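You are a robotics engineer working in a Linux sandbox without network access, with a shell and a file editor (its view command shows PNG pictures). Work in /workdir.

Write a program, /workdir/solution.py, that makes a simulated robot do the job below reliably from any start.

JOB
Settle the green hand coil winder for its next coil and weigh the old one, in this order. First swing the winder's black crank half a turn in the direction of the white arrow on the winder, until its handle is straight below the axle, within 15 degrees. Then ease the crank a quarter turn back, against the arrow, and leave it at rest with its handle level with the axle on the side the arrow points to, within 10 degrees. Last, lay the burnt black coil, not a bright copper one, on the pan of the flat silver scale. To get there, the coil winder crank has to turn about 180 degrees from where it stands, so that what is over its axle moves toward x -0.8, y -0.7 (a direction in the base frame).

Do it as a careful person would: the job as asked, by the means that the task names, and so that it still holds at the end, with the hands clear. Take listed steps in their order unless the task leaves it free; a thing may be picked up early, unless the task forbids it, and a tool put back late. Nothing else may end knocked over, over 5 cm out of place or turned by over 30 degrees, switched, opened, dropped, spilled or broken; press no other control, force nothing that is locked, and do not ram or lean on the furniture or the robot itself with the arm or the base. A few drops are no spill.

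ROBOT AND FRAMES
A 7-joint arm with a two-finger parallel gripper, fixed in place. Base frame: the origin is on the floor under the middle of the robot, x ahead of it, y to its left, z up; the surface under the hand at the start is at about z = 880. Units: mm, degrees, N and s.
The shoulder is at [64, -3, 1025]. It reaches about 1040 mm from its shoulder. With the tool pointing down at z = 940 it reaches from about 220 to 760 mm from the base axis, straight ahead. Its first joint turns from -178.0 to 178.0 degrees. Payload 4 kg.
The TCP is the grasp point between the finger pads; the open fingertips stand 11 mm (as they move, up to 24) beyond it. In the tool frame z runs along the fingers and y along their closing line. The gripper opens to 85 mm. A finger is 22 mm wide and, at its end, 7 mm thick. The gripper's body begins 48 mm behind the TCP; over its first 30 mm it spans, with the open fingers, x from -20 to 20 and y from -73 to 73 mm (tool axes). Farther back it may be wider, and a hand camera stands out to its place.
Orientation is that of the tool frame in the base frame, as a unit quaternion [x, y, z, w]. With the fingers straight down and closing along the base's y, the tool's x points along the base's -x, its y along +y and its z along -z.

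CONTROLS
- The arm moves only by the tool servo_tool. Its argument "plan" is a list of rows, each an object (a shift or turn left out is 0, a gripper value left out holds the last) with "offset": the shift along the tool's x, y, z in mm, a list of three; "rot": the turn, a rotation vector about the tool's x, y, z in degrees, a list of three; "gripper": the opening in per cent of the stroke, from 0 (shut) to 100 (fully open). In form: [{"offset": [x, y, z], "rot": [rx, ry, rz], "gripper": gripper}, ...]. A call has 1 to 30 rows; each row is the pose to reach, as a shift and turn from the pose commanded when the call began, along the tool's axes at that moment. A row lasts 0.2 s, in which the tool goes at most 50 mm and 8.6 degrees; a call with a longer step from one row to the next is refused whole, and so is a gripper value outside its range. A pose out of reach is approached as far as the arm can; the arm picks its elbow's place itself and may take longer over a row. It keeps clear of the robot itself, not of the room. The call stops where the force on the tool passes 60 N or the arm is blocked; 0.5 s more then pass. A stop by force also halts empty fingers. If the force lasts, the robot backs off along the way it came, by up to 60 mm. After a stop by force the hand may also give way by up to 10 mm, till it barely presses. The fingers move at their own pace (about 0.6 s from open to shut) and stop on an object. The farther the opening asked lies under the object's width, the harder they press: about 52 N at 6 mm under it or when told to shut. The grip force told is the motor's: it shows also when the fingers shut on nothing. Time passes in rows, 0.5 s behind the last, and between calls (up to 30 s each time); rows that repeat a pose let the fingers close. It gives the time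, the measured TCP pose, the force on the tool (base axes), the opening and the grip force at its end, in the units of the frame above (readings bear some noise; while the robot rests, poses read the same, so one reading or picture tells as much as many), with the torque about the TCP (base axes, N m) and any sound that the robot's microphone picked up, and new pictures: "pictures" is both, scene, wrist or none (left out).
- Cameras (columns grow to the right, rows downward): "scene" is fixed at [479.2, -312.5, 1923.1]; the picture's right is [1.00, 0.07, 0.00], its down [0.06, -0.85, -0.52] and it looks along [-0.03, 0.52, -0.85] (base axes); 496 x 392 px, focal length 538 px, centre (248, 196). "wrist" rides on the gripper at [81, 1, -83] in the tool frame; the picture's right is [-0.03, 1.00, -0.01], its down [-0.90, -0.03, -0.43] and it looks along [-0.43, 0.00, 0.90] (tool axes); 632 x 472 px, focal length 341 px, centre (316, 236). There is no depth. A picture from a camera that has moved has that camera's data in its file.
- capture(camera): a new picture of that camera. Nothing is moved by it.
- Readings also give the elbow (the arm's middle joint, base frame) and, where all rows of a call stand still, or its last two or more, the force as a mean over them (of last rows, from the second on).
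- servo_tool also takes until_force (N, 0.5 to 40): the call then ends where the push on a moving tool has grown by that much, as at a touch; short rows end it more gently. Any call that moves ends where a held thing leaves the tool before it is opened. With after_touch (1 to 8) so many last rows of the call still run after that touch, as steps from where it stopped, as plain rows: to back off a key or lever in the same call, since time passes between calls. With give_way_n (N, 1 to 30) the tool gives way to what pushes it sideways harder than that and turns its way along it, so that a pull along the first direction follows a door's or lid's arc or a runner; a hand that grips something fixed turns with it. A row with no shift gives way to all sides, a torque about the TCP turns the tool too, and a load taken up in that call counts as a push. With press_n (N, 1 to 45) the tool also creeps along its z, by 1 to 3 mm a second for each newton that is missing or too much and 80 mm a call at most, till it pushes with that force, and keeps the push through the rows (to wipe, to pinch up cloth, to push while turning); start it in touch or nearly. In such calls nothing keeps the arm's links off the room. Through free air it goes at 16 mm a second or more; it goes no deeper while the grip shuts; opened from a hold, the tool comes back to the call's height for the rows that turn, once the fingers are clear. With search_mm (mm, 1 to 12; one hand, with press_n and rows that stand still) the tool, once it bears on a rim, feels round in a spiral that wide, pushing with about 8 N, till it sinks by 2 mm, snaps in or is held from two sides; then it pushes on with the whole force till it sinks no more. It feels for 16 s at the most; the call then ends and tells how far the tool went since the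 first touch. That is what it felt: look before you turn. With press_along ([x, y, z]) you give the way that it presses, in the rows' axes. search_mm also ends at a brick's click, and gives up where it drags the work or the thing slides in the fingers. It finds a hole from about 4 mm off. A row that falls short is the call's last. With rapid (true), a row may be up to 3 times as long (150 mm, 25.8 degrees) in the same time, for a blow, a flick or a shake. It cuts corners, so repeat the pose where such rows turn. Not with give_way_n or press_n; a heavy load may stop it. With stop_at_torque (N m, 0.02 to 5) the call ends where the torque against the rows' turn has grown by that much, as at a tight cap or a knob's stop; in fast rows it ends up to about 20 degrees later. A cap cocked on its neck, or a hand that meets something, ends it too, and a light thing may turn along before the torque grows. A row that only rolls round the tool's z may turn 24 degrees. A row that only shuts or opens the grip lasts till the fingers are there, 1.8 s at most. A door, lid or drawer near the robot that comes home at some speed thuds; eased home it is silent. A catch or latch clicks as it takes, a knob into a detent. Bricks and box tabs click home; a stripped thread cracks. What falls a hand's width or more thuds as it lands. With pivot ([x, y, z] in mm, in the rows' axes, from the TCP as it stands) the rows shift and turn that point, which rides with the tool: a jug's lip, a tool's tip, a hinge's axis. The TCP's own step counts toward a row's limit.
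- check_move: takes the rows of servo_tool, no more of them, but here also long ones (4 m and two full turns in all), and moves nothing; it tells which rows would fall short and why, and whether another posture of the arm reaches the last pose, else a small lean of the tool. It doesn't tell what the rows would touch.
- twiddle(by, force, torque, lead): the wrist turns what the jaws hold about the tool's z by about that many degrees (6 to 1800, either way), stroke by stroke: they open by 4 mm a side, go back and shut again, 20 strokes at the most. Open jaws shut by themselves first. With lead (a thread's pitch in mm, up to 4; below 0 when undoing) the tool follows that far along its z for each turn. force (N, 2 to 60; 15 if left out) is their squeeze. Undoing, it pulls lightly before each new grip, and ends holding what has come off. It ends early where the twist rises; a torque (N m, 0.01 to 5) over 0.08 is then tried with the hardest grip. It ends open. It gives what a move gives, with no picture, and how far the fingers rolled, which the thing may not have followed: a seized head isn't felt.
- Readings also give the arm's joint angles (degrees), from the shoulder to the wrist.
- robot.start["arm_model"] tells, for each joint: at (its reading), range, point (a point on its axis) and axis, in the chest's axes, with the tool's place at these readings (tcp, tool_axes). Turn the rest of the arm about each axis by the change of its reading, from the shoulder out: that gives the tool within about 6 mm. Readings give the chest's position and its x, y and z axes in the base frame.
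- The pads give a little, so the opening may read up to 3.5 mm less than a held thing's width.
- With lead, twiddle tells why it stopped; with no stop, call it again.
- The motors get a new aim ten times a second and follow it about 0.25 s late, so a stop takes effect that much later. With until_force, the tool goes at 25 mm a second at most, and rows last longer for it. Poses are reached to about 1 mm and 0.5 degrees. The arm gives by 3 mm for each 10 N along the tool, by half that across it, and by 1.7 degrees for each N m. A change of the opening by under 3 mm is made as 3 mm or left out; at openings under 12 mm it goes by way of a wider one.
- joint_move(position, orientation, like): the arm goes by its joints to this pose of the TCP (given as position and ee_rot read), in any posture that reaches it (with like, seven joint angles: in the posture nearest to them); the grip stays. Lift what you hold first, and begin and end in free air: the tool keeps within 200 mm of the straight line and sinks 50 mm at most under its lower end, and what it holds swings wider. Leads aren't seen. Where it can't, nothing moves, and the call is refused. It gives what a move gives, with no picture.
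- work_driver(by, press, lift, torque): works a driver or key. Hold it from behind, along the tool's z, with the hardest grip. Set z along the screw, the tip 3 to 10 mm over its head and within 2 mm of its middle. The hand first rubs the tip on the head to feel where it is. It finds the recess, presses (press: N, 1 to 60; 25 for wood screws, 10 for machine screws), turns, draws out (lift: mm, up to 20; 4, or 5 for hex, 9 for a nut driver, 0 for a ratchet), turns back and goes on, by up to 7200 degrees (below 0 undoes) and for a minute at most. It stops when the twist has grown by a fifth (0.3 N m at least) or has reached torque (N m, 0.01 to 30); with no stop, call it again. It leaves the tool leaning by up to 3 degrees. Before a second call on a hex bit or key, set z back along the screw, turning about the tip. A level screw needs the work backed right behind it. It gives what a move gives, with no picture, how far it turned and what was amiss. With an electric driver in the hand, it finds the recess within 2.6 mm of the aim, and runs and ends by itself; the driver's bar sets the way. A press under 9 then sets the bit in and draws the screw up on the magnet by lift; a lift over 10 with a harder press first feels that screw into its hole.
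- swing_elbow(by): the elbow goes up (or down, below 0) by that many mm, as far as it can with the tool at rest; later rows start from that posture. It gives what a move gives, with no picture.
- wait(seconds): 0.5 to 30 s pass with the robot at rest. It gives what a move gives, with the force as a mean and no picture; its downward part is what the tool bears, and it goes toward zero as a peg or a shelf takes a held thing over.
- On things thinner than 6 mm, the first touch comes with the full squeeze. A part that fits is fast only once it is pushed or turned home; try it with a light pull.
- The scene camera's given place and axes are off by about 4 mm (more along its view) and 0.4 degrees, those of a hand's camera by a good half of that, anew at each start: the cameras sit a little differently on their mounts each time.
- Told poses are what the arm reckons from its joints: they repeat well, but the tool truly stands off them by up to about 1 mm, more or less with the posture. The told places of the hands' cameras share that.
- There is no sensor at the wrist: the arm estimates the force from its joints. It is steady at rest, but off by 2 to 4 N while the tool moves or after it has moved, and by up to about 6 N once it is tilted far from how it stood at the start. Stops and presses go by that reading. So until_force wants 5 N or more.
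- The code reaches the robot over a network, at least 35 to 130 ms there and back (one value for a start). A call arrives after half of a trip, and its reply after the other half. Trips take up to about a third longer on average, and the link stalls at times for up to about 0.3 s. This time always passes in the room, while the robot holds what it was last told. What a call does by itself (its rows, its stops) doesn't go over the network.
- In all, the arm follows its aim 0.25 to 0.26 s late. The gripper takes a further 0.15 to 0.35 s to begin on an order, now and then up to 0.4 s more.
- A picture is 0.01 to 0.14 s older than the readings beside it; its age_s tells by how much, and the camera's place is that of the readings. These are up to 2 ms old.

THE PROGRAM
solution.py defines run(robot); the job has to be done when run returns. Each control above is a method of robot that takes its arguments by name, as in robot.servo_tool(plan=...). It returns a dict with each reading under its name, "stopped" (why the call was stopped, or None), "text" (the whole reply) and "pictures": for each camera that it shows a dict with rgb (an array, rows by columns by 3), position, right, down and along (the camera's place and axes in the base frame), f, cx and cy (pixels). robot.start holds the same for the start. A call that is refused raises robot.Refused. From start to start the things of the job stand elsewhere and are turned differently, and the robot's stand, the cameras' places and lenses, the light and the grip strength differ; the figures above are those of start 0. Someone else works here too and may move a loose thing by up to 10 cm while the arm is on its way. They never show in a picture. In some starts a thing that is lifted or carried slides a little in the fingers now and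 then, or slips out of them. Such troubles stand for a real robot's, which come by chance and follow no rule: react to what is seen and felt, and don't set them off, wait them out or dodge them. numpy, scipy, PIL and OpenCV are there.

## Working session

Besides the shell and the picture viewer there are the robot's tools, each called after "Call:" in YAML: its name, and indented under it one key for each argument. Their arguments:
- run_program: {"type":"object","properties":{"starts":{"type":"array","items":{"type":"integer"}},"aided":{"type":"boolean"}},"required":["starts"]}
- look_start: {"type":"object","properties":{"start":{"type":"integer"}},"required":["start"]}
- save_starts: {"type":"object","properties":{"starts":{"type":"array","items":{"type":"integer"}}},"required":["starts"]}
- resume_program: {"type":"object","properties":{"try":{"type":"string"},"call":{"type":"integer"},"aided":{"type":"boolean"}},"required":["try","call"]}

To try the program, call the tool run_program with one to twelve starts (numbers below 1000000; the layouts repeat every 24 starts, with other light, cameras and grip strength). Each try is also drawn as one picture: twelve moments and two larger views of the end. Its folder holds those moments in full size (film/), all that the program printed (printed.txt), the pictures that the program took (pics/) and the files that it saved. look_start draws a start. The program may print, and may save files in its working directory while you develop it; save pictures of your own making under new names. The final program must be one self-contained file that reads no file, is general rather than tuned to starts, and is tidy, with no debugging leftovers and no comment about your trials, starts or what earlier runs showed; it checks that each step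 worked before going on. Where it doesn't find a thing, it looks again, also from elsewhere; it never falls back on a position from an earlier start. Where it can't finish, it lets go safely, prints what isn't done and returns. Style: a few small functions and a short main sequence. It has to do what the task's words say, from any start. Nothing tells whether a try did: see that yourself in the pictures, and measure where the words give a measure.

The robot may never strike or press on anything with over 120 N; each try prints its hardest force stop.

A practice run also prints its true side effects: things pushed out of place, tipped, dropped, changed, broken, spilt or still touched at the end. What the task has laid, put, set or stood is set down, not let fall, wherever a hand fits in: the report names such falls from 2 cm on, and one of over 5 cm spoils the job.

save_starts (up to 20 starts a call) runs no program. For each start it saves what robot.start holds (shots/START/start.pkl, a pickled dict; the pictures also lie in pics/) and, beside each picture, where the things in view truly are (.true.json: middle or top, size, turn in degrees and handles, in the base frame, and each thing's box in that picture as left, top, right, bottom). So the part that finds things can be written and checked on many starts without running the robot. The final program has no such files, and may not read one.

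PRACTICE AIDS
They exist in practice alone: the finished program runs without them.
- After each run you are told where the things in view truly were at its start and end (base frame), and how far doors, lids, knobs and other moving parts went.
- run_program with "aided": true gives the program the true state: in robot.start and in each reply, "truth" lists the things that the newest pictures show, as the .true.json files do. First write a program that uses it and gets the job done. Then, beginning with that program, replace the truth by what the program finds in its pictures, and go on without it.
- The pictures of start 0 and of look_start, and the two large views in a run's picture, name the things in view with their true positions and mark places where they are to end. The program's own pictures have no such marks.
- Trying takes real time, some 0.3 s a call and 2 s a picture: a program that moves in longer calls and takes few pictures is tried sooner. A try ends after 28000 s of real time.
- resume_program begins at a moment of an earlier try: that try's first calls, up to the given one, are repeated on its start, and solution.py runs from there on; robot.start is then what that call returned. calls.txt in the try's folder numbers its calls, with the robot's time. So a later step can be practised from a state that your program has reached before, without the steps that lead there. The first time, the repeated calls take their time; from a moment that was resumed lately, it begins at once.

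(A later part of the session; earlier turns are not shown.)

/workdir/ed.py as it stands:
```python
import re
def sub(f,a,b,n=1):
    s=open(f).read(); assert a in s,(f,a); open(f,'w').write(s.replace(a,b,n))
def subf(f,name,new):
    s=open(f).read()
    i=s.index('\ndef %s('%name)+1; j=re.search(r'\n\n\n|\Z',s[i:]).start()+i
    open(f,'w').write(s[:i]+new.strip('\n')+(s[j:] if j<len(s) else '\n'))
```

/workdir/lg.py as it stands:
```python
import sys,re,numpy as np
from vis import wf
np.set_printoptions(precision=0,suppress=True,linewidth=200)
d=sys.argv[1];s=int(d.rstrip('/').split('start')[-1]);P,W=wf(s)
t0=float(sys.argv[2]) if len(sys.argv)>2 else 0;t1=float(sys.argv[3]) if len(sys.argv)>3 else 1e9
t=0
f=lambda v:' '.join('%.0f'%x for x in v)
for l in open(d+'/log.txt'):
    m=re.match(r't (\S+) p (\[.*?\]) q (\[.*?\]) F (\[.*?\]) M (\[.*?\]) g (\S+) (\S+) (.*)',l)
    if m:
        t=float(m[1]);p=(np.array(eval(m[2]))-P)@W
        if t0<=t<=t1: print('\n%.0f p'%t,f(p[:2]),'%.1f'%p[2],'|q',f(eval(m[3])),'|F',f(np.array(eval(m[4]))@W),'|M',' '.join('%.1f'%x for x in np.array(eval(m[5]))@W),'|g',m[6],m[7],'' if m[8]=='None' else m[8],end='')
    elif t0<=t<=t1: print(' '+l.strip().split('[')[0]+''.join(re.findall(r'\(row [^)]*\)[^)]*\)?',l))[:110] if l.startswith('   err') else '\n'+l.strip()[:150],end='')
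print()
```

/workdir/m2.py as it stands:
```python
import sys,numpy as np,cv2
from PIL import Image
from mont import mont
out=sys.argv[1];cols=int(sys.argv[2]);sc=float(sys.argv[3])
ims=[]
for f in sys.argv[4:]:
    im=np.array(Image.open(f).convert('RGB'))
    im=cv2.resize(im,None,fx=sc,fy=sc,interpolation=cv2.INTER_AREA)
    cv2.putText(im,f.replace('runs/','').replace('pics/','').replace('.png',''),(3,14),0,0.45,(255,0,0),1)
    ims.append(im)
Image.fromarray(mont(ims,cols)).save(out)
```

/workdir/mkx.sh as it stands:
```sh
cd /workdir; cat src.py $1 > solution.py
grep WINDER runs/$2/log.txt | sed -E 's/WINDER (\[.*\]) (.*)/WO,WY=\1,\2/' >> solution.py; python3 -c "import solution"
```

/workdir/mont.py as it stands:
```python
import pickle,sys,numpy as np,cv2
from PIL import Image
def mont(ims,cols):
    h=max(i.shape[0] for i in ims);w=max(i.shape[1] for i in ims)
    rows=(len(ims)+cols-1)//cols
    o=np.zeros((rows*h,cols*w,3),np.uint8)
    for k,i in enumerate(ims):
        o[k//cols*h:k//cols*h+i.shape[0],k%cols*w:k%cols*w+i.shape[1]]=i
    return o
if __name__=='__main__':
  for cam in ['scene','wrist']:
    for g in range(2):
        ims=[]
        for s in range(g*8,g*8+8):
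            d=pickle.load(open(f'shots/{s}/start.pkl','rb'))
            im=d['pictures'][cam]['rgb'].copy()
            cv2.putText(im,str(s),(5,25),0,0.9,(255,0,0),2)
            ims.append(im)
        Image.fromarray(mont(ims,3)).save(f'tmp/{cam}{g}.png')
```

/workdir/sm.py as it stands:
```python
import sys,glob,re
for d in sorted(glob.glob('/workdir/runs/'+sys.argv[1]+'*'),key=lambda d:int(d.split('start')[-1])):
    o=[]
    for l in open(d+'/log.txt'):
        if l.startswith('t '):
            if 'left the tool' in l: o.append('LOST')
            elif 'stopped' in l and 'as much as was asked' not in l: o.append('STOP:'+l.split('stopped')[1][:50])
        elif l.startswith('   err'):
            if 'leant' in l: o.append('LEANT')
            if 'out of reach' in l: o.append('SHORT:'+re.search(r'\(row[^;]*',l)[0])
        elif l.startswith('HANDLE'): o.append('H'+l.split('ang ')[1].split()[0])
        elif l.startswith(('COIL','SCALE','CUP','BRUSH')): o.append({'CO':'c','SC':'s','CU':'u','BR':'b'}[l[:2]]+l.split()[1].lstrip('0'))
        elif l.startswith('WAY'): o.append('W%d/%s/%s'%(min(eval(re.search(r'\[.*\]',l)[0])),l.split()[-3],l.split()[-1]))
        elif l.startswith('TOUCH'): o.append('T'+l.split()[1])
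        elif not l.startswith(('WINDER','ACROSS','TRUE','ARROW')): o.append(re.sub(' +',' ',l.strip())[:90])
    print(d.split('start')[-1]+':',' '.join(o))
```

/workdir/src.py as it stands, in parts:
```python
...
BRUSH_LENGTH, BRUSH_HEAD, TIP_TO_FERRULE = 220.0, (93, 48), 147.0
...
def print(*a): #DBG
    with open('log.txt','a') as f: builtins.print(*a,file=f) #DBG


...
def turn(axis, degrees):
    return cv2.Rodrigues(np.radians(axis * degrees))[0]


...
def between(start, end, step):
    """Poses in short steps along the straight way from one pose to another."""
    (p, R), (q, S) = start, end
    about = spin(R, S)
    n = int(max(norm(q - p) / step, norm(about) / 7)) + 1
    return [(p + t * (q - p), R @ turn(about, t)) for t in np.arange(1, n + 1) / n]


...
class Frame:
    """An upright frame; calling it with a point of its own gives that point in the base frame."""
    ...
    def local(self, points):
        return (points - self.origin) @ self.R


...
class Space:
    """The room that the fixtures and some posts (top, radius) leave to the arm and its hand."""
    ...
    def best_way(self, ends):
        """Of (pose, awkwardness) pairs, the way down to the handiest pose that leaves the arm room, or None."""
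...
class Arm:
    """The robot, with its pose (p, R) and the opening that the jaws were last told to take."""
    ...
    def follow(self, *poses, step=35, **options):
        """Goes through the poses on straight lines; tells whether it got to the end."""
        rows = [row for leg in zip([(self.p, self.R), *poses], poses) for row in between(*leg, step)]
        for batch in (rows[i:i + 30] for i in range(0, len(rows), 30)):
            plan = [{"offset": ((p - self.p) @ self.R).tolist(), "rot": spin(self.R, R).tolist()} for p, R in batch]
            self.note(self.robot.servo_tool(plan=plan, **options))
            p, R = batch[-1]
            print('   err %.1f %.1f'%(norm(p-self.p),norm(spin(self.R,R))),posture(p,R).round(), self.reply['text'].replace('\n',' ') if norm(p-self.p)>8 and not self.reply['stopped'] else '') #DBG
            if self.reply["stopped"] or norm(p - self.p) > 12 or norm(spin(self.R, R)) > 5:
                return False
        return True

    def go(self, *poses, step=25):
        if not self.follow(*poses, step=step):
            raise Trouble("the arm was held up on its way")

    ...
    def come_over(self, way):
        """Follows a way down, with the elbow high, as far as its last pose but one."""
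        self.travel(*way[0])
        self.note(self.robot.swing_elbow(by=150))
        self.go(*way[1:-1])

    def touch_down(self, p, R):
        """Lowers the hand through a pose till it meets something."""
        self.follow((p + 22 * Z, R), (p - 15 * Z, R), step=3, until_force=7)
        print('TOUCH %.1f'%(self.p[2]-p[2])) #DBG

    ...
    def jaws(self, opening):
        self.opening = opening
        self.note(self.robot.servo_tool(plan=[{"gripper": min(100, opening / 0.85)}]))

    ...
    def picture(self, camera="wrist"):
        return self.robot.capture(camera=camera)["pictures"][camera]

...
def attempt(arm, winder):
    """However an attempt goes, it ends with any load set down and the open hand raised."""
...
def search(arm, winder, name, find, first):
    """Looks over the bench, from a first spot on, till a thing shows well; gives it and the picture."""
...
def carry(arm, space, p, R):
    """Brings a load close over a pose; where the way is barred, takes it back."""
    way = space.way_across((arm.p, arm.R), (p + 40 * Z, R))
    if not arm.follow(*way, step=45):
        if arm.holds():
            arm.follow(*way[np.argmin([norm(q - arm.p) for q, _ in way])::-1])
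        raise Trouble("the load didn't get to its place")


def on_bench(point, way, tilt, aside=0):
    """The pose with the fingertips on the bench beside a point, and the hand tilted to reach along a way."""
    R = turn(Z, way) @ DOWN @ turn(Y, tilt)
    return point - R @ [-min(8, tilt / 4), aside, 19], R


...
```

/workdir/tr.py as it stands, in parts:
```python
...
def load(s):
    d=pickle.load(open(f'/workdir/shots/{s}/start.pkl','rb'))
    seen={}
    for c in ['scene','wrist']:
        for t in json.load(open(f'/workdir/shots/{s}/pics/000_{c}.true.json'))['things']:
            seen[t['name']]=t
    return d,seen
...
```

```bash
cd /workdir && grep -n "err 27.7\|err 20.4" runs/030_start196/log.txt | cut -c1-900; grep -n "" runs/030_start196/calls.txt | sed -n 68,82p | cut -c1-300
```

```text
124:   err 27.7 1.5 [53. 75.  0. 24. 72. 38. 37.] t: 135.1 position: [776.3, 648.3, 959.5] ee_rot: [0.318, 0.751, 0.353, 0.459] force: [-0.4, 3.2, -2.0] moment: [0.33, 0.0, -0.57] grip_width: 51.3 grasp_force: 29.8 joint angles: [51.0, 77.8, -11.4, 22.5, 83.0, 40.4, 37.1] elbow: [323.0, 316.1, 1115.0] joints allow a turn about the tool's z of: [210.0, -130.0] chest position: [0.0, 0.0, 1024.9] chest axes: [[1.0, 0.0, 0.0], [0.0, 1.0, 0.0], [0.0, 0.0, 1.0]]
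126:   err 20.4 0.9 [ 77.  59.   0.  47.  62.  71. -98.] t: 141.7 position: [475.4, 644.9, 1007.5] ee_rot: [0.872, -0.006, 0.489, -0.007] force: [1.2, 0.6, 1.1] moment: [0.19, 0.26, -0.28] grip_width: 51.3 grasp_force: 30.2 joint angles: [72.7, 58.6, -11.7, 46.4, 71.0, 75.1, -98.9] elbow: [172.0, 340.9, 1245.0] joints allow a turn about the tool's z of: [80.0, -270.0] chest position: [0.0, 0.0, 1024.9] chest axes: [[1.0, 0.0, 0.0], [0.0, 1.0, 0.0], [0.0, 0.0, 1.0]]
68:68 112.4 s capture
69:69 115.1 s servo_tool
70:70 117.5 s servo_tool
71:71 118.4 s swing_elbow
72:72 121.6 s servo_tool
73:73 125.3 s servo_tool
74:74 126.7 s servo_tool
75:75 135.1 s servo_tool
76:76 141.7 s servo_tool
77:77 148.3 s servo_tool
78:78 151.2 s servo_tool
79:79 152.4 s servo_tool
80:80 156.2 s servo_tool
81:81 157.4 s servo_tool
82:82 159.8 s servo_tool
```

```bash
cd /workdir && ls x_*.py; grep -h "   err" runs/0{26,27,28,29,30}_*/log.txt | awk '$2>6 && NF>12' | wc -l; python3 - <<'E'
import glob,re
for f in sorted(glob.glob('/workdir/runs/02[6-9]*/log.txt')+glob.glob('/workdir/runs/030*/log.txt')):
    L=open(f).read().splitlines()
    for a,b in zip(L,L[1:]):
        if b.startswith('   err') and a.endswith('None') and float(b.split()[1])>5:
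            print(f.split('/')[-2],a[:110],b[:16])
E
```

```text
x_cmd.py
x_grip.py
x_rake.py
x_rake2.py
39
026_start46 t 158.0 p [573.0, -263.8, 1279.1] q [-32.3, 35.4, -30.0, 16.6, 24.2, 111.2, -4.3] F [-0.9, 1.2, 0.2] M [-0.16,    err 8.2 0.4 [
028_start46 t 168.2 p [566.0, -258.0, 1297.1] q [-28.7, 38.4, -32.2, 4.9, 30.1, 118.6, -1.9] F [-0.6, 1.4, 1.0] M [-0.24,     err 10.0 0.3 
028_start46 t 170.1 p [422.0, -193.2, 1272.0] q [-62.5, 4.5, -38.4, 64.0, 3.7, 93.5, -1.9] F [-1.1, -0.2, -0.5] M [0.12, -    err 10.0 0.4 
028_start46 t 179.4 p [566.7, -257.7, 1297.1] q [-29.5, 37.8, -34.8, 6.9, 31.5, 117.5, -2.5] F [-0.5, 1.6, 0.6] M [-0.23,     err 9.5 0.1 [
028_start46 t 181.5 p [422.5, -193.1, 1272.0] q [-65.2, 4.5, -41.3, 64.3, 3.7, 93.0, -1.7] F [-1.1, 0.4, 0.1] M [-0.21, -0    err 9.6 0.3 [
028_start46 t 191.8 p [567.0, -258.5, 1298.0] q [-29.0, 38.2, -33.5, 5.4, 31.0, 118.1, -1.9] F [-1.3, 1.8, -0.4] M [-0.36,    err 8.7 0.1 [
028_start46 t 195.2 p [422.9, -192.8, 1272.5] q [-59.7, 4.1, -35.0, 64.2, 3.0, 93.2, -1.2] F [-1.0, 1.7, 0.5] M [-0.26, -0    err 9.2 0.2 [
028_start46 t 205.5 p [567.3, -258.8, 1297.0] q [-27.8, 37.4, -7.9, 5.8, 7.1, 117.9, -0.4] F [-0.7, 0.2, 0.3] M [-0.08, -0    err 8.5 0.1 [
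028_start46 t 208.4 p [423.3, -193.1, 1271.7] q [-33.9, 2.7, -5.8, 65.1, -0.1, 93.0, 1.0] F [-1.0, 0.2, 0.3] M [-0.05, -0.    err 8.9 0.2 [
029_start100 t 135.8 p [782.6, 649.0, 984.5] q [51.0, 77.2, -10.3, 20.4, 81.0, 40.0, 38.6] F [-0.9, 0.0, -0.5] M [0.01, -0.    err 8.1 0.3 [
029_start100 t 139.7 p [782.2, 647.7, 958.6] q [51.4, 78.8, -8.3, 21.3, 82.0, 39.6, 34.7] F [-2.4, -3.0, -1.6] M [0.4, -0.2    err 6.1 0.3 [
029_start124 t 46.6 p [489.6, 131.7, 983.0] q [-3.5, 35.3, -3.6, 79.1, -25.5, 87.0, -82.5] F [0.6, 1.9, 3.4] M [-0.38, -0.0    err 7.9 0.9 [
029_start124 t 50.6 p [552.2, 137.8, 956.7] q [-16.4, 23.5, -16.0, 111.4, -51.7, 35.8, -33.9] F [-1.2, -3.3, -11.7] M [-0.0    err 7.4 0.3 [
029_start124 t 56.1 p [544.9, 129.1, 1190.9] q [17.3, 19.1, 14.0, 58.6, -14.9, 93.2, -90.3] F [-1.8, 1.9, -0.5] M [-0.23, -    err 6.9 0.4 [
029_start124 t 82.9 p [491.0, 130.0, 986.4] q [-31.2, 15.9, -30.5, 116.9, -44.1, 38.3, -41.8] F [-3.5, 0.9, 2.4] M [-0.21,     err 5.3 1.0 [
029_start124 t 161.5 p [485.5, 643.5, 943.9] q [64.2, 73.0, -6.1, 2.4, 26.0, 92.9, -62.3] F [-2.5, 1.4, -0.2] M [-0.12, -0.    err 5.2 1.8 [
029_start124 t 199.2 p [780.9, 647.0, 953.4] q [54.2, 78.0, 7.9, 24.6, 70.8, 35.3, 30.2] F [-7.1, -0.6, 3.6] M [0.44, -0.14    err 5.1 1.3 [
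029_start28 t 132.4 p [773.4, 646.2, 987.5] q [51.1, 74.4, -9.7, 26.9, 85.2, 39.8, 32.2] F [-0.6, -1.3, 1.0] M [-0.11, 0.0    err 7.1 0.1 [
030_start100 t 138.4 p [781.6, 651.8, 1001.5] q [51.5, 76.8, -9.2, 19.0, 78.9, 40.4, 40.2] F [-1.2, -1.8, 1.4] M [0.2, 0.28    err 15.9 0.6 
030_start100 t 144.9 p [473.4, 648.5, 998.8] q [76.5, 60.2, -1.4, 43.0, 61.5, 73.5, -96.2] F [-0.6, 0.1, -1.6] M [0.02, -0.    err 11.6 0.7 
030_start100 t 215.8 p [780.2, 650.0, 959.7] q [52.5, 78.6, -1.9, 20.5, 73.2, 38.6, 38.4] F [-0.8, -1.4, -1.2] M [0.11, -0.    err 27.7 1.4 
030_start100 t 222.9 p [473.6, 648.9, 1009.2] q [76.9, 56.8, 0.8, 48.7, 61.0, 68.4, -96.5] F [-0.4, -3.2, -0.5] M [0.38, -0    err 21.8 1.0 
030_start100 t 348.1 p [541.9, 35.1, 1244.7] q [47.1, 44.1, 126.7, 66.3, 109.9, -117.6, -175.1] F [-2.2, -1.7, 0.9] M [0.41    err 129.8 51.
030_start124 t 46.2 p [490.0, 133.7, 982.6] q [-3.2, 34.8, -3.5, 79.9, -25.7, 85.9, -82.7] F [0.1, 0.7, 4.6] M [-0.37, -0.1    err 7.7 0.7 [
030_start124 t 50.1 p [553.0, 139.2, 957.0] q [-16.1, 23.5, -16.0, 111.2, -51.4, 35.6, -34.2] F [-4.9, -2.2, -11.5] M [-0.0    err 6.8 0.3 [
030_start124 t 55.7 p [547.6, 129.6, 1189.9] q [17.2, 19.7, 14.0, 57.8, -15.0, 93.6, -90.4] F [-0.6, -0.8, 0.2] M [0.18, -0    err 6.1 0.7 [
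030_start124 t 130.5 p [780.9, 645.9, 965.7] q [51.2, 77.8, -9.1, 22.0, 81.5, 40.0, 36.8] F [-4.9, -0.4, -3.2] M [0.17, -0.    err 16.0 1.1 
030_start148 t 129.1 p [775.1, 642.4, 963.4] q [51.3, 76.1, -8.5, 26.1, 83.5, 40.0, 33.3] F [-1.9, -0.4, -1.6] M [-0.01, -0    err 24.8 1.4 
030_start148 t 135.4 p [469.9, 646.5, 1006.7] q [74.0, 59.2, -9.8, 45.1, 69.3, 75.7, -98.4] F [-1.4, -0.8, 0.1] M [-0.02, -    err 18.5 1.1 
030_start148 t 175.1 p [775.8, 645.2, 961.1] q [51.3, 76.6, -8.1, 25.0, 81.9, 39.5, 34.3] F [1.1, -0.5, 2.2] M [-0.03, 0.33    err 26.8 1.3 
030_start148 t 181.5 p [471.0, 645.3, 1008.1] q [74.2, 58.8, -8.8, 45.7, 68.7, 75.1, -98.2] F [0.7, 0.1, 0.9] M [0.02, 0.22    err 20.2 0.9 
030_start148 t 221.4 p [775.1, 645.3, 963.5] q [51.6, 76.1, -6.6, 26.2, 82.2, 38.9, 32.7] F [-0.3, -1.3, -0.3] M [0.12, 0.2    err 25.4 1.0 
030_start148 t 227.8 p [471.9, 642.8, 1009.2] q [74.4, 58.4, -7.5, 45.5, 66.8, 74.8, -97.8] F [0.9, -0.9, 2.1] M [0.17, 0.3    err 20.3 0.9 
030_start148 t 267.3 p [775.3, 643.8, 967.5] q [51.6, 75.6, -6.2, 26.3, 80.8, 38.9, 33.5] F [-0.1, -1.2, -1.2] M [0.06, -0.    err 21.1 1.0 
030_start148 t 273.6 p [474.4, 639.4, 1003.2] q [74.5, 58.2, -6.4, 47.2, 66.7, 73.7, -98.8] F [0.6, 0.0, 2.0] M [0.21, 0.46    err 14.6 0.6 
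030_start172 t 136.6 p [782.3, 648.1, 957.8] q [51.1, 78.7, -8.9, 20.9, 80.8, 39.5, 37.3] F [0.4, 3.2, -3.3] M [-0.18, -0.4    err 29.1 1.2 
030_start172 t 143.0 p [476.3, 647.2, 1010.3] q [73.6, 59.5, -9.7, 43.1, 68.4, 76.0, -96.5] F [-0.8, 3.1, -3.9] M [-0.33, -    err 23.5 0.7 
030_start172 t 185.3 p [781.9, 644.7, 959.5] q [50.9, 77.5, -8.5, 23.4, 81.6, 39.0, 35.3] F [-1.4, 4.5, -4.0] M [-0.27, -0.    err 26.3 1.3 
030_start172 t 191.7 p [476.2, 648.6, 1005.6] q [74.2, 60.0, -8.2, 43.4, 68.1, 75.4, -97.8] F [0.2, 3.3, -1.9] M [-0.25, -0    err 19.9 1.1 
030_start172 t 232.0 p [782.1, 648.2, 980.8] q [51.7, 77.8, -7.4, 19.7, 78.9, 40.4, 38.2] F [-0.4, 3.8, -3.3] M [-0.2, -0.3    err 5.8 0.3 [
030_start172 t 315.8 p [543.2, 32.5, 1245.6] q [46.6, 43.8, 126.0, 65.4, 110.3, -117.5, -175.4] F [0.7, 1.0, -1.2] M [-0.11    err 133.2 51.
030_start196 t 135.1 p [776.3, 648.3, 959.5] q [51.0, 77.8, -11.4, 22.5, 83.0, 40.4, 37.1] F [-0.4, 3.2, -2.0] M [0.33, 0.0    err 27.7 1.5 
030_start196 t 141.7 p [475.4, 644.9, 1007.5] q [72.7, 58.6, -11.7, 46.4, 71.0, 75.1, -98.9] F [1.2, 0.6, 1.1] M [0.19, 0.2    err 20.4 0.9 
030_start196 t 181.1 p [777.1, 645.3, 957.9] q [51.0, 77.2, -9.4, 24.2, 82.6, 39.8, 35.0] F [2.8, 1.7, -0.3] M [0.18, 0.15,    err 28.4 1.3 
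030_start196 t 187.5 p [475.3, 647.6, 1007.2] q [73.5, 59.5, -10.2, 44.5, 69.9, 75.5, -98.1] F [-0.2, 1.4, 1.7] M [0.23, 0.    err 21.1 1.2 
030_start196 t 227.5 p [777.7, 644.8, 961.4] q [51.2, 77.2, -9.4, 23.7, 82.8, 40.2, 34.8] F [1.0, 1.9, -0.3] M [0.11, 0.32,    err 25.9 1.2 
030_start196 t 233.9 p [471.5, 647.8, 1005.5] q [73.5, 59.4, -10.8, 44.9, 70.1, 75.8, -98.5] F [2.1, 2.0, -0.5] M [0.21, 0.    err 18.2 1.1 
030_start196 t 273.4 p [777.9, 644.8, 959.0] q [51.4, 77.3, -7.8, 24.2, 82.2, 39.6, 33.9] F [0.4, 1.6, 0.6] M [0.13, 0.23,     err 28.1 0.8 
030_start196 t 279.8 p [471.9, 648.1, 1009.3] q [73.9, 59.0, -9.4, 44.6, 68.4, 75.2, -96.8] F [1.0, 1.1, 0.4] M [0.22, 0.18    err 22.3 0.5 
030_start196 t 319.9 p [777.5, 646.8, 965.0] q [51.4, 76.6, -7.3, 24.9, 82.1, 38.8, 33.9] F [1.1, 0.1, 0.8] M [0.14, 0.4, -    err 21.5 1.0 
030_start196 t 326.4 p [472.9, 649.8, 1003.2] q [74.4, 60.0, -8.2, 43.1, 67.2, 75.4, -97.0] F [0.7, 2.4, -0.3] M [0.26, 0.1    err 16.8 0.8 
```

```bash
cd /workdir && python3 lg.py runs/030_start124 108 175 | grep -v ACROSS | cut -c1-260; ls runs/030_start124 runs/030_start124/pics | head -80; cat x_grip.py
```

```text
109 p -264 15 199.2 |q 41 42 -39 21 33 87 -7 |F 0 -2 2 |M -0.1 -0.1 -0.4 |g 85.1 0.0  err 2.0 0.2 
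BRUSH 0.70 [-368.  126. -158.] -1
WAY room [58, 106, 145, 135] tilt 58 yaw -58
111 p -264 15 199.7 |q 41 42 -39 21 33 87 -7 |F 0 -2 1 |M -0.0 -0.1 -0.3 |g 70.0 0.0 
114 p -345 -61 179.0 |q 76 50 -11 23 66 92 -71 |F 0 -5 0 |M 0.1 0.1 -0.4 |g 70.0 0.1  err 3.3 0.5 
114 p -346 -62 176.3 |q 76 50 -11 23 66 92 -71 |F 1 -3 -2 |M 0.1 0.2 -0.2 |g 70.0 0.0 
118 p -382 -31 -123.0 |q 73 64 -9 50 72 71 -106 |F -0 -5 -2 |M 0.2 0.2 -0.3 |g 70.0 0.0  err 1.2 0.4 
121 p -383 -32 -154.0 |q 74 66 -8 50 72 70 -108 |F -0 -5 0 |M 0.1 0.1 -0.3 |g 70.0 0.2 stopped in row 14: the force on the tool changed by as much as was asked; the commanded pose now lies on the row's line, as far along as the tool got err 13.4 0.3 
TOUCH -1.6
122 p -384 -32 -151.6 |q 74 66 -8 50 72 70 -108 |F -1 -6 2 |M 0.3 0.2 -0.3 |g 51.7 33.4 
WAY room [78, 67, 30, 24] tilt 72 yaw 123
130 p -357 271 -82.3 |q 51 78 -9 22 82 40 37 |F -0 -5 -3 |M 0.1 0.2 -0.5 |g 51.7 33.3  err 16.0 1.1 
137 p -385 -33 -54.6 |q 74 60 -9 45 69 74 -99 |F -1 -5 -0 |M 0.1 0.1 -0.3 |g 46.9 0.0 stopped in row 29: the held thing left the tool; the commanded pose is now the measured one
NOTE heard: thud err 11.7 1.0 
Attempt broken off: the load didn't get to its place.
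140 p -346 -63 175.0 |q 76 49 -9 25 64 90 -72 |F 1 -6 -2 |M 0.4 0.2 -0.2 |g 46.9 0.0  err 1.0 0.2 
141 p -346 -63 175.9 |q 76 49 -9 25 64 90 -72 |F 2 -6 -1 |M 0.3 0.3 -0.1 |g 85.1 0.0 
143 p -266 13 199.9 |q 40 41 -39 23 33 86 -7 |F 1 -0 1 |M -0.4 0.1 -0.2 |g 85.1 0.0  err 0.8 0.3 
BRUSH 0.90 [-382.  147. -158.] 5
WAY room [121, 139, 135, 124] tilt 58 yaw -50
145 p -266 13 199.1 |q 40 41 -39 23 33 86 -7 |F 0 -1 1 |M -0.2 0.0 -0.3 |g 70.4 0.0 
147 p -336 -48 176.6 |q 72 42 -11 39 63 82 -73 |F 1 -4 -2 |M 0.3 0.2 -0.3 |g 70.4 0.0  err 1.1 0.1 
148 p -336 -49 175.8 |q 72 42 -11 39 63 82 -73 |F -1 -4 -1 |M 0.2 0.1 -0.4 |g 70.4 0.0 
152 p -382 -12 -122.5 |q 72 61 -6 57 72 62 -106 |F 2 -6 0 |M 0.0 0.3 -0.1 |g 70.4 0.0  err 1.2 0.2 
155 p -380 -12 -154.3 |q 72 63 -5 58 74 60 -110 |F -2 -6 1 |M 0.1 -0.2 -0.7 |g 70.4 0.8 stopped in row 16: the force on the tool changed by as much as was asked; the commanded pose now lies on the row's line, as far along as the tool got err 13.1 0.4 
TOUCH -1.9
156 p -381 -12 -151.7 |q 72 63 -5 58 74 60 -109 |F -1 -5 2 |M 0.5 0.1 -0.5 |g 51.3 31.9 
WAY room [78, 66, 29, 23] tilt 72 yaw 123
159 p -379 12 -68.3 |q 70 59 -6 52 71 64 -88 |F -1 -4 -0 |M 0.1 0.3 -0.6 |g 46.9 0.2 stopped in row 5: the held thing left the tool; the commanded pose is now the measured one err 259.5 113.1 
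Attempt broken off: the load didn't get to its place.
163 p -324 -36 175.7 |q 71 41 -11 43 64 80 -65 |F 0 -6 -2 |M 0.4 0.2 -0.4 |g 46.9 0.0  err 0.9 0.1 
164 p -324 -36 176.0 |q 71 41 -11 43 64 80 -65 |F 0 -5 -1 |M 0.3 0.2 -0.4 |g 85.1 0.0 
166 p -265 13 200.2 |q 41 41 -36 23 30 85 -7 |F -1 -1 -0 |M -0.1 -0.1 -0.3 |g 85.1 0.1  err 0.7 0.3 
BRUSH 0.91 [-376.  149. -158.] 5
WAY room [123, 133, 130, 118] tilt 58 yaw -50
168 p -266 13 199.0 |q 41 41 -36 23 30 86 -7 |F 0 -1 -0 |M -0.2 0.0 -0.2 |g 70.4 0.1 
170 p -332 -45 176.8 |q 72 42 -8 40 61 80 -73 |F 1 -3 -2 |M 0.1 0.2 -0.3 |g 70.4 0.1  err 1.3 0.2 
171 p -333 -45 176.2 |q 72 42 -8 40 61 80 -73 |F 0 -4 -1 |M 0.0 0.2 -0.3 |g 70.4 0.0 
174 p -375 -10 -122.4 |q 72 60 -3 59 71 60 -106 |F 2 -5 -2 |M 0.4 0.3 -0.1 |g 70.4 0.0  err 0.3 0.2 
runs/030_start124:
calls.txt
film
film.png
log.txt
pics
printed.txt
solution.py

runs/030_start124/pics:
000_scene.json
000_scene.png
000_wrist.json
000_wrist.png
005_wrist.json
005_wrist.png
007_wrist.json
007_wrist.png
009_wrist.json
009_wrist.png
011_wrist.json
011_wrist.png
042_wrist.json
042_wrist.png
045_wrist.json
045_wrist.png
047_wrist.json
047_wrist.png
049_wrist.json
049_wrist.png
070_wrist.json
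070_wrist.png
072_wrist.json
072_wrist.png
075_wrist.json
075_wrist.png
077_wrist.json
077_wrist.png
080_wrist.json
080_wrist.png
082_wrist.json
082_wrist.png
084_wrist.json
084_wrist.png
100_wrist.json
100_wrist.png
114_wrist.json
114_wrist.png
127_wrist.json
127_wrist.png
140_wrist.json
140_wrist.png
153_wrist.json
153_wrist.png


def run(robot):
    arm = Arm(robot)
    winder=Frame(np.array([541.0, -94.0, 1046.0]),-93.239700)
    def truth():
        r=robot.capture(camera='wrist')
        t=[t for t in r['truth'] if t['name']=='burnt black coil']
        return (np.array(t[0]['centre']),t[0]['tilt']) if t else (np.zeros(3),-1)
    home=view_of(arm,winder,winder(-280,60,-170))
    arm.unwind(*home)
    rng=np.random.default_rng(1)
    for tilt in (42,12,25,55,0,42,12,25,55,0,42,34):
        c,_=truth()
        for _ in range(200):
            R = turn(Z, bearing(c - SHOULDER)+rng.uniform(-50,10)) @ DOWN @ turn(Y, tilt)
            p=c - R @ [-min(8, tilt / 4), COIL_R, 19]
            if room(winder,[(p,R),eased(p+150*Z,R)])>25: break
        else: continue
        arm.jaws(32)
        arm.follow([eased(p+300*Z,R),eased(p+150*Z,R),(p+15*Z,R)])
        robot.wait(seconds=2)
        c2,_=truth()
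        if norm(c2-c)>5:
            print('RES moved',c2-c);arm.follow([eased(p+300*Z,R),home]);continue
        arm.follow([(p - 15 * Z, R)], step=2, until_force=8)
        z=arm.p[2]
        arm.jaws(0)
        o='RES tilt %d dz %.1f g %.1f %.0f:'%(tilt,z-p[2],arm.reply['grip_width'],arm.reply['grasp_force'])
        q=arm.p;c,_=truth()
        for dz in (60,20,60,20):
            arm.follow([(q+120*Z,R),(q+dz*Z,R)],step=20)
            c1,t=truth()
            o+=' [%s t%d g%.1f]'%(' '.join('%.0f'%x for x in c1-c-dz*Z),t,arm.reply['grip_width'])
            if arm.reply['stopped'] or arm.reply['grip_width']<3: o+=' LOST';break
        print(o)
        arm.follow([(q+3*Z,R)],step=5,until_force=6) if arm.reply['grip_width']>3 else 0
        arm.jaws(32)
        arm.follow([eased(q+300*Z,R),home])
```

```bash
cd /workdir && python3 m2.py /tmp/a.png 2 1 runs/030_start124/pics/084_wrist.png runs/030_start124/pics/100_wrist.png runs/030_start196/pics/0{78,80}_wrist.png 2>&1 | tail -1; ls runs/030_start196/pics | tr '\n' ' '; ls runs/030_start172/pics | tr '\n' ' '; python3 - <<'E'
import json,glob
for f in glob.glob('/workdir/shots/4/pics/*scene*.true.json')+glob.glob('/workdir/shots/4/*.true.json'):
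    for t in json.load(open(f)) if isinstance(json.load(open(f)),list) else json.load(open(f))['things']:
        print(t)
    break
E
```

```text
FileNotFoundError: [Errno 2] No such file or directory: 'runs/030_start196/pics/080_wrist.png'
000_scene.json 000_scene.png 000_wrist.json 000_wrist.png 006_wrist.json 006_wrist.png 008_wrist.json 008_wrist.png 010_wrist.json 010_wrist.png 013_wrist.json 013_wrist.png 043_wrist.json 043_wrist.png 046_wrist.json 046_wrist.png 048_wrist.json 048_wrist.png 050_wrist.json 050_wrist.png 071_wrist.json 071_wrist.png 073_wrist.json 073_wrist.png 076_wrist.json 076_wrist.png 078_wrist.json 078_wrist.png 081_wrist.json 081_wrist.png 083_wrist.json 083_wrist.png 085_wrist.json 085_wrist.png 105_wrist.json 105_wrist.png 124_wrist.json 124_wrist.png 142_wrist.json 142_wrist.png 160_wrist.json 160_wrist.png 177_wrist.json 177_wrist.png 000_scene.json 000_scene.png 000_wrist.json 000_wrist.png 005_wrist.json 005_wrist.png 007_wrist.json 007_wrist.png 009_wrist.json 009_wrist.png 012_wrist.json 012_wrist.png 043_wrist.json 043_wrist.png 045_wrist.json 045_wrist.png 048_wrist.json 048_wrist.png 050_wrist.json 050_wrist.png 070_wrist.json 070_wrist.png 073_wrist.json 073_wrist.png 075_wrist.json 075_wrist.png 078_wrist.json 078_wrist.png 080_wrist.json 080_wrist.png 082_wrist.json 082_wrist.png 085_wrist.json 085_wrist.png 104_wrist.json 104_wrist.png 123_wrist.json 123_wrist.png 134_wrist.json 134_wrist.png 136_wrist.json 136_wrist.png 144_wrist.json 144_wrist.png 147_wrist.json 147_wrist.png 149_wrist.json 149_wrist.png 151_wrist.json 151_wrist.png 157_wrist.json 157_wrist.png 160_wrist.json 160_wrist.png 164_wrist.json 164_wrist.png 170_wrist.json 170_wrist.png 172_wrist.json 172_wrist.png 179_wrist.json 179_wrist.png 181_wrist.json 181_wrist.png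 {'name': 'coil winder crank', 'centre': [534.0, 364.0, 1054.0], 'handles': [[553.0, 152.0, 1128.0]], 'moves': 'turns', 'axis': [0.09, -1.0, 0.0], 'pivot': [543.0, 266.0, 1048.0], 'now': 0.0, 'shut_open': [0.0, 360.0], 'box': [220, 160, 310, 261]}
{'name': 'burnt black coil', 'centre': [888.0, 747.0, 883.0], 'size': [122.0, 122.0, 11.0], 'yaw': 115.0, 'tilt': 0, 'foot_top_z': [877.0, 888.0], 'box': [33, 267, 81, 300]}
{'name': 'wire scale pan', 'top': [618.0, -43.0, 895.0], 'size': [146.0, 140.0], 'yaw': -77.0}
{'name': 'turn counter hand', 'centre': [499.0, 263.0, 1091.0], 'moves': 'turns', 'axis': [1.0, 0.09, 0.0], 'pivot': [500.0, 263.0, 1088.0], 'now': 0.0, 'shut_open': [0.0, 360.0]}
{'name': 'wire scale tare button', 'centre': [530.0, -120.0, 897.0], 'handles': [[530.0, -120.0, 898.0]], 'moves': 'slides', 'axis': [0.0, 0.0, -1.0], 'now': -0.0, 'shut_open': [0.0, 2.0]}
{'name': 'wire scale', 'centre': [601.0, -47.0, 886.0], 'size': [170.0, 220.0, 18.0], 'yaw': -77.0, 'tilt': 0, 'foot_top_z': [877.0, 895.0], 'box': [294, 185, 356, 225]}
```

```bash
cd /workdir && python3 m2.py /tmp/a.png 2 1 runs/030_start124/pics/084_wrist.png runs/030_start124/pics/100_wrist.png runs/030_start172/pics/13{4,6}_wrist.png 2>&1 | tail -1
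```

```text
(no output)
```

View /tmp/a.png

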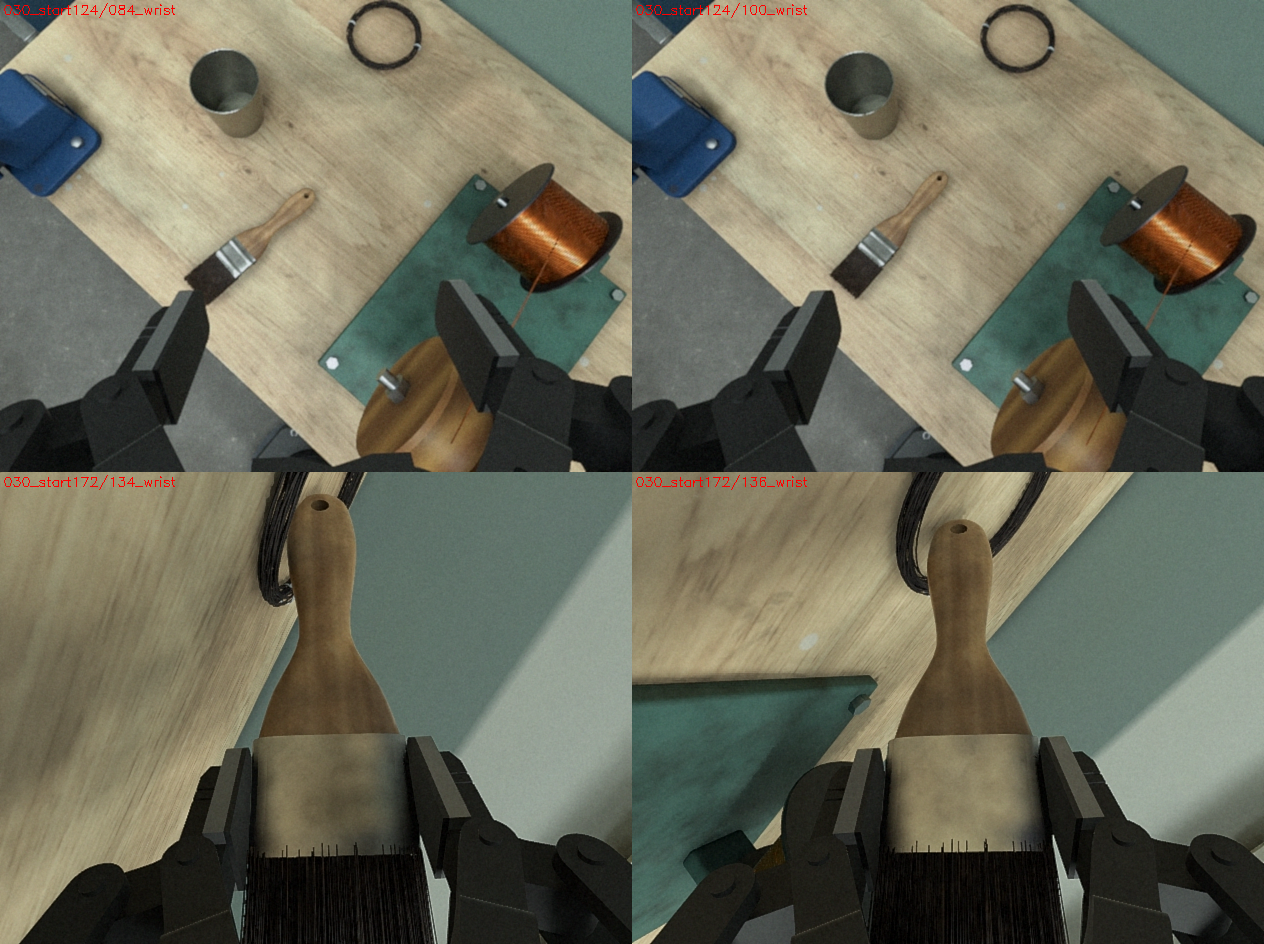

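```bash
cd /workdir && python3 - <<'E'
from ed import *
sub('src.py','''        """Goes through the poses on straight lines; tells whether it got to the end."""
        rows = [row for leg in zip([(self.p, self.R), *poses], poses) for row in between(*leg, step)]
''','''        """Goes through the poses on straight lines and slows down at the end; tells whether it got there."""
        start = (self.p, self.R)
        rows = [row for leg in zip([start, *poses], poses) for row in between(*leg, step)]
        rows[-1:] = between(*[start, *rows][-2:], 10)
''')
sub('src.py','if not arm.follow(*way, step=45):','if not arm.follow(*way, step=30):')
E
cat > x_b.py <<'E'


def run(robot):
    arm = Arm(robot)
    winder=Frame(np.array(WO),WY)
    space=Space(winder,[(winder(-528,142,-80),45)])
    home=None
    for opening,off in [(48,4),(47,4),(48,12),(47,12),(49,4),(48,-4),(47,-4),(48,4),(47,4)]:
        brush = search(arm, winder, "brush", find_brush, winder(-368,122,-170))[0]
        home=home or brush
        print('RES try',opening,off)
        with attempt(arm,winder):
            way = space.best_way((on_bench(brush(off - TIP_TO_FERRULE, 0, -3), brush.yaw, tilt), -tilt / 4) for tilt in range(2, 59, 4))
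            arm.jaws(70); arm.come_over(way); arm.touch_down(*way[-1]); arm.jaws(opening)
            print('RES grip',arm.reply['grip_width'],arm.reply['grasp_force'])
            arm.picture()
            back = home(*brush.local(arm.p)), home.R @ brush.R.T @ arm.R
            p,R=arm.p,arm.R
            for i in range(2):
                arm.go((p+70*Z,R),(p+90*Z+winder.R@[30,80,0],R@turn(Z,-80)),(p+60*Z,R))
                print('RES  ok',arm.reply['grip_width'],arm.reply['grasp_force'])
                arm.picture()
            arm.go((back[0]+40*Z,back[1]))
E
sh mkx.sh x_b.py 030_start124
```

```text
(no output)
```

Call:
resume_program:
  try: "030_start124"
  call: 68

```text
start 124: the program ran to its end; ended at 331 s after 116 calls; force stops 1, the hardest at 90 N; side effects: varnish brush tipped; varnish brush was pushed out of place; picture: runs/031_start124/film.png
truly, at the start (base frame, mm): coil winder crank middle [534.0, 364.0, 1054.0], turned to 0.0 degrees (shut 0.0, open 360.0); burnt black coil middle [887.0, 747.0, 883.0], turned 115.0 degrees; wire scale pan top [618.0, -43.0, 895.0], turned -77.0 degrees; turn counter hand middle [499.0, 263.0, 1091.0], turned to 0.0 degrees (shut 0.0, open 360.0)
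truly, at the end (base frame, mm): coil winder crank middle [528.0, 363.0, 1046.0], turned to 100.5 degrees (shut 0.0, open 360.0); burnt black coil middle [887.0, 747.0, 883.0], turned 115.0 degrees; wire scale pan top [618.0, -43.0, 895.0], turned -77.0 degrees; varnish brush middle [567.0, 579.0, 885.0], turned -114.0 degrees; winder wire reel middle [771.0, 408.0, 978.0], turned to 100.5 degrees (shut 0.0, open 360.0); tin varnish cup middle [633.0, 808.0, 923.0], turned 86.0 degrees
truly, parts that move: coil winder crank turns from 0 (shut) to 360 (open) degrees: 0 at the start, 0 to 177.3 on the way, 100.5 at the end; turn counter hand turns from 0 (shut) to 360 (open) degrees: 0 at the start, 0 to 1.8 on the way, 0.9 at the end; winder wire reel turns from 0 (shut) to 360 (open) degrees: 0 at the start, 0 to 177.3 on the way, 100.5 at the end; wire scale tare button slides from 0 (shut) to 2 (open) mm: -0 at the start, -0 to -0 on the way, -0 at the end; vice jaw slides from 0 (shut) to 80 (open) mm: -0 at the start, -0 to -0 on the way, -0 at the end; vice screw bar turns from 0 (shut) to 200 (open) degrees: -0 at the start, -0 to -0 on the way, -0 at the end
```

```bash
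cd /workdir && sed -n 55,72p runs/030_start124/calls.txt; python3 lg.py runs/031_start124 0 135 | cut -c1-200; python3 sm.py 031
```

```text
55 93.9 s servo_tool
56 93.9 s capture
57 95.5 s servo_tool
58 95.6 s capture
59 98.6 s servo_tool
60 98.7 s capture
61 103.3 s servo_tool
62 103.3 s capture
63 104.7 s servo_tool
64 104.7 s capture
65 107.5 s servo_tool
66 107.5 s capture
67 109.4 s servo_tool
68 109.4 s capture
69 111.4 s servo_tool
70 113.5 s servo_tool
71 114.4 s swing_elbow
72 117.5 s servo_tool

109 p -264 16 199.0 |q 41 42 -39 21 33 87 -7 |F 1 -2 1 |M -0.0 -0.0 -0.3 |g 85.1 0.1 
110 p -265 9 192.9 |q 39 40 -40 27 33 84 -9 |F -1 -1 1 |M -0.2 -0.2 -0.4 |g 85.1 0.1  err 1.2 0.2 
BRUSH 0.76 [-368.  126. -158.] -1
RES try 48 4
WAY room [58, 106, 145, 135] tilt 58 yaw -58
112 p -266 8 192.3 |q 38 39 -40 29 33 82 -9 |F -0 -2 1 |M -0.1 -0.1 -0.4 |g 70.0 0.2 
114 p -345 -61 177.0 |q 76 50 -12 23 66 92 -71 |F 0 -4 0 |M -0.1 0.1 -0.3 |g 70.0 0.2  err 1.2 0.4 
115 p -345 -61 176.7 |q 76 50 -12 23 66 92 -71 |F 0 -3 1 |M -0.2 0.1 -0.4 |g 70.0 0.0 
119 p -382 -33 -123.0 |q 73 64 -10 50 72 71 -106 |F 0 -4 1 |M -0.2 0.2 -0.2 |g 70.0 0.1  err 1.3 0.4 
123 p -383 -32 -154.0 |q 74 66 -8 50 72 70 -108 |F 1 -6 0 |M 0.1 0.1 -0.2 |g 70.4 1.1 stopped in row 16: the force on the tool changed by as much as was asked; the commanded pose now lies on the row's
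TOUCH -1.7
124 p -384 -33 -151.5 |q 74 66 -8 49 72 70 -108 |F 1 -6 3 |M 0.3 0.0 -0.4 |g 51.3 20.0 
RES grip 51.3 20.0
130 p -383 -32 -93.9 |q 73 62 -10 48 70 73 -102 |F 2 -6 -2 |M 0.3 0.3 -0.0 |g 51.3 19.7  err 2.6 0.4 
RES  ok 51.3 19.7
124: b.76 RES try 48 4 W58/58/-58 T-1.7 RES grip 51.3 20.0 RES ok 51.3 19.7 RES ok 51.3 19.8 T2.6 b.76 RES try 47 4 W58/58/-58 T-2.1 RES grip 51.3 31.5 LOST Attempt broken off: the arm was held up on its way. b.79 RES try 48 12 W96/58/-54 T-1.7 RES grip 51.3 19.0 LOST Attempt broken off: the arm was held up on its way. b.80 RES try 47 12 W100/58/-50 T-1.9 RES grip 51.7 33.0 LOST Attempt broken off: the arm was held up on its way. b.90 RES try 49 4 W81/58/-46 T-1.6 RES grip 51.3 18.7 LOST Attempt broken off: the arm was held up on its way. b.89 RES try 48 -4 W79/58/-44 T-1.5 RES grip 51.3 19.7 LOST Attempt broken off: the arm was held up on its way. b.90 RES try 47 -4 W24/54/-21 T-1.7 RES grip 51.3 32.7 LOST Attempt broken off: the arm was held up on its way. b.90 RES try 48 4 W23/54/-20 T-1.3 RES grip 51.3 19.8 STOP: in row 20: the force on the tool passed its limit Attempt broken off: the arm was held up on its way. T101.9 b.91 RES try 47 4 W27/18/-3 T-3.8 RES grip 50.8 32.5 LOST Attempt broken off: the arm was held up on its way.
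```

```bash
cd /workdir && python3 lg.py runs/031_start124 135 400 | grep -B2 "left the" | cut -c1-170; ls runs/031_start124/pics/*.png | tr '\n' ' '
```

```text
163 p -383 -32 -151.7 |q 74 66 -6 51 71 69 -109 |F 0 -6 3 |M 0.4 0.2 -0.2 |g 51.3 31.5 
RES grip 51.3 31.5
165 p -382 -26 -82.6 |q 73 61 -8 47 68 72 -96 |F 1 -5 -0 |M 0.1 0.2 -0.2 |g 47.3 0.0 stopped in row 4: the held thing left the tool; the commanded pose is now the measure
--
185 p -370 -26 -151.7 |q 74 62 -4 58 71 63 -111 |F 2 -6 4 |M -0.0 0.1 -0.3 |g 51.3 19.0 
RES grip 51.3 19.0
187 p -363 -8 -79.6 |q 71 57 -6 56 70 65 -84 |F 1 -5 -2 |M 0.2 0.2 -0.3 |g 48.0 0.1 stopped in row 6: the held thing left the tool; the commanded pose is now the measured
--
207 p -356 -25 -151.7 |q 74 59 -1 66 73 57 -114 |F 0 -5 2 |M 0.2 0.0 -0.3 |g 51.7 33.0 
RES grip 51.7 33.0
209 p -352 -15 -81.9 |q 72 54 -3 64 70 60 -98 |F 1 -6 -2 |M 0.3 0.0 -0.2 |g 47.5 0.0 stopped in row 5: the held thing left the tool; the commanded pose is now the measure
--
229 p -336 -32 -151.6 |q 75 55 2 76 76 51 -119 |F 2 -6 3 |M 0.1 0.1 -0.2 |g 51.3 18.7 
RES grip 51.3 18.7
231 p -332 -22 -81.9 |q 72 49 -1 74 73 54 -100 |F 0 -4 0 |M -0.0 0.1 -0.4 |g 49.3 0.1 stopped in row 5: the held thing left the tool; the commanded pose is now the measur
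--
251 p -332 -46 -151.5 |q 76 53 3 81 79 48 -122 |F 1 -5 4 |M -0.1 -0.1 -0.4 |g 51.3 19.7 
RES grip 51.3 19.7
254 p -317 -5 -74.2 |q 69 46 -2 78 76 49 -70 |F 1 -4 -2 |M 0.1 0.3 -0.3 |g 47.5 0.1 stopped in row 10: the held thing left the tool; the commanded pose is now the measure
--
273 p -276 -5 -150.7 |q 71 44 16 100 119 20 -148 |F 1 -2 3 |M -0.0 -0.0 -0.5 |g 51.3 32.7 
RES grip 51.3 32.7
274 p -275 -1 -81.9 |q 80 39 31 97 86 8 -111 |F 2 -3 1 |M -0.2 0.3 -0.2 |g 47.3 0.1 stopped in row 4: the held thing left the tool; the commanded pose is now the measured
--
320 p -299 7 -149.2 |q 43 54 -20 54 21 57 -14 |F -0 -1 6 |M 0.0 0.0 -0.2 |g 50.8 32.5 
RES grip 50.8 32.5
326 p -296 17 -90.3 |q 43 53 -22 46 21 66 -4 |F -1 -1 2 |M -0.1 -0.1 -0.2 |g 47.5 0.1 stopped in row 26: the held thing left the tool; the commanded pose is now the measu
runs/031_start124/pics/085_wrist.png runs/031_start124/pics/088_wrist.png runs/031_start124/pics/096_wrist.png runs/031_start124/pics/099_wrist.png runs/031_start124/pics/101_wrist.png runs/031_start124/pics/110_wrist.png runs/031_start124/pics/118_wrist.png runs/031_start124/pics/124_wrist.png runs/031_start124/pics/132_wrist.png runs/031_start124/pics/138_wrist.png runs/031_start124/pics/146_wrist.png runs/031_start124/pics/152_wrist.png runs/031_start124/pics/160_wrist.png runs/031_start124/pics/165_wrist.png runs/031_start124/pics/173_wrist.png runs/031_start124/pics/179_wrist.png runs/031_start124/pics/187_wrist.png runs/031_start124/pics/192_wrist.png runs/031_start124/pics/200_wrist.png runs/031_start124/pics/208_wrist.png runs/031_start124/pics/216_wrist.png 
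```

```bash
cd /workdir && python3 m2.py /tmp/a.png 3 0.7 runs/031_start124/pics/{096,099,101,118,132,146}_wrist.png 2>&1 | tail -1
```

```text
(no output)
```

View /tmp/a.png

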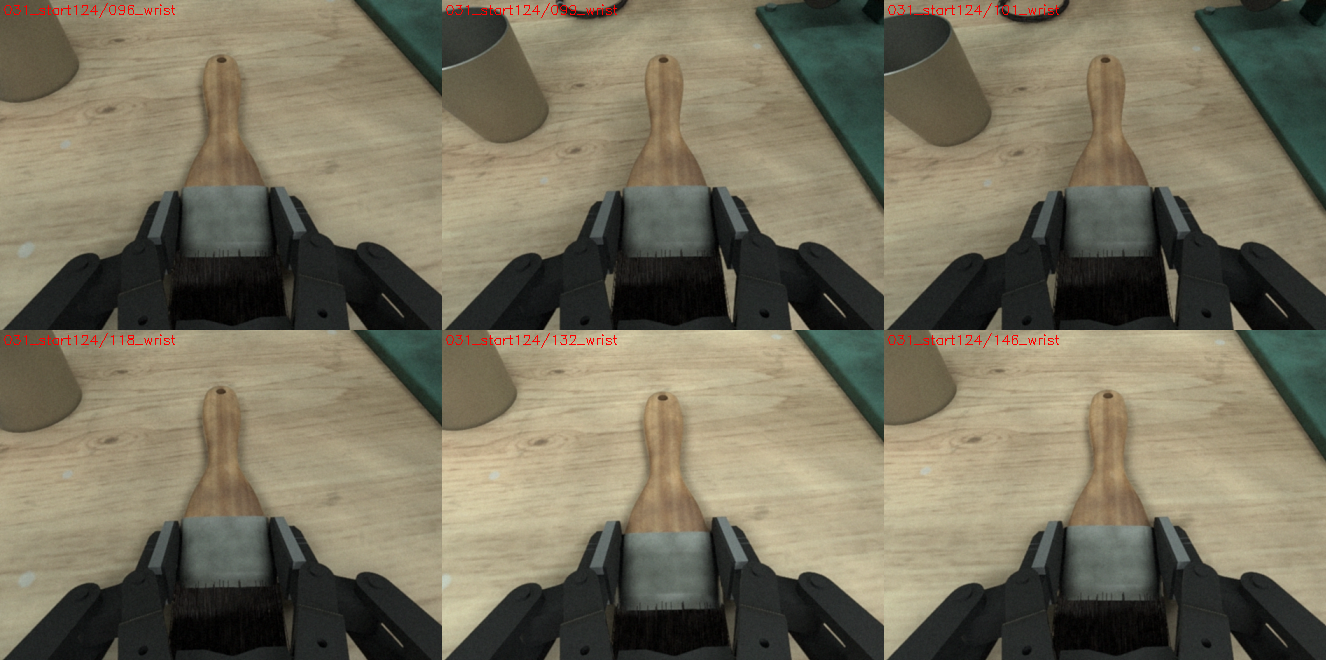

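```bash
cd /workdir && cat > x_b.py <<'E'


def run(robot):
    arm = Arm(robot)
    winder=Frame(np.array(WO),WY)
    space=Space(winder,[(winder(-528,142,-80),45)])
    home=None
    for opening,off in [(47,4),(47,4),(48,4),(48,4)]:
        brush = search(arm, winder, "brush", find_brush, winder(-368,122,-170))[0]
        home=home or brush
        print('RES try',opening,off)
        with attempt(arm,winder):
            way = space.best_way((on_bench(brush(off - TIP_TO_FERRULE, 0, -3), brush.yaw, tilt), -tilt / 4) for tilt in range(2, 59, 4))
            arm.jaws(70); arm.come_over(way); arm.touch_down(*way[-1]); arm.jaws(opening)
            print('RES grip',arm.reply['grip_width'],arm.reply['grasp_force'])
            p,R=arm.p,arm.R
            for dz in (8,16,25,35,50,70,90):
                try: arm.go((p+dz*Z,R))
                finally:
                    print('RES',dz,arm.reply['grip_width'],arm.reply['grasp_force'])
                    cv2.imwrite('my_%d_%d.png'%(arm.reply['t'],dz),arm.picture()['rgb'][...,::-1])
E
sh mkx.sh x_b.py 030_start124
```

```text
(no output)
```

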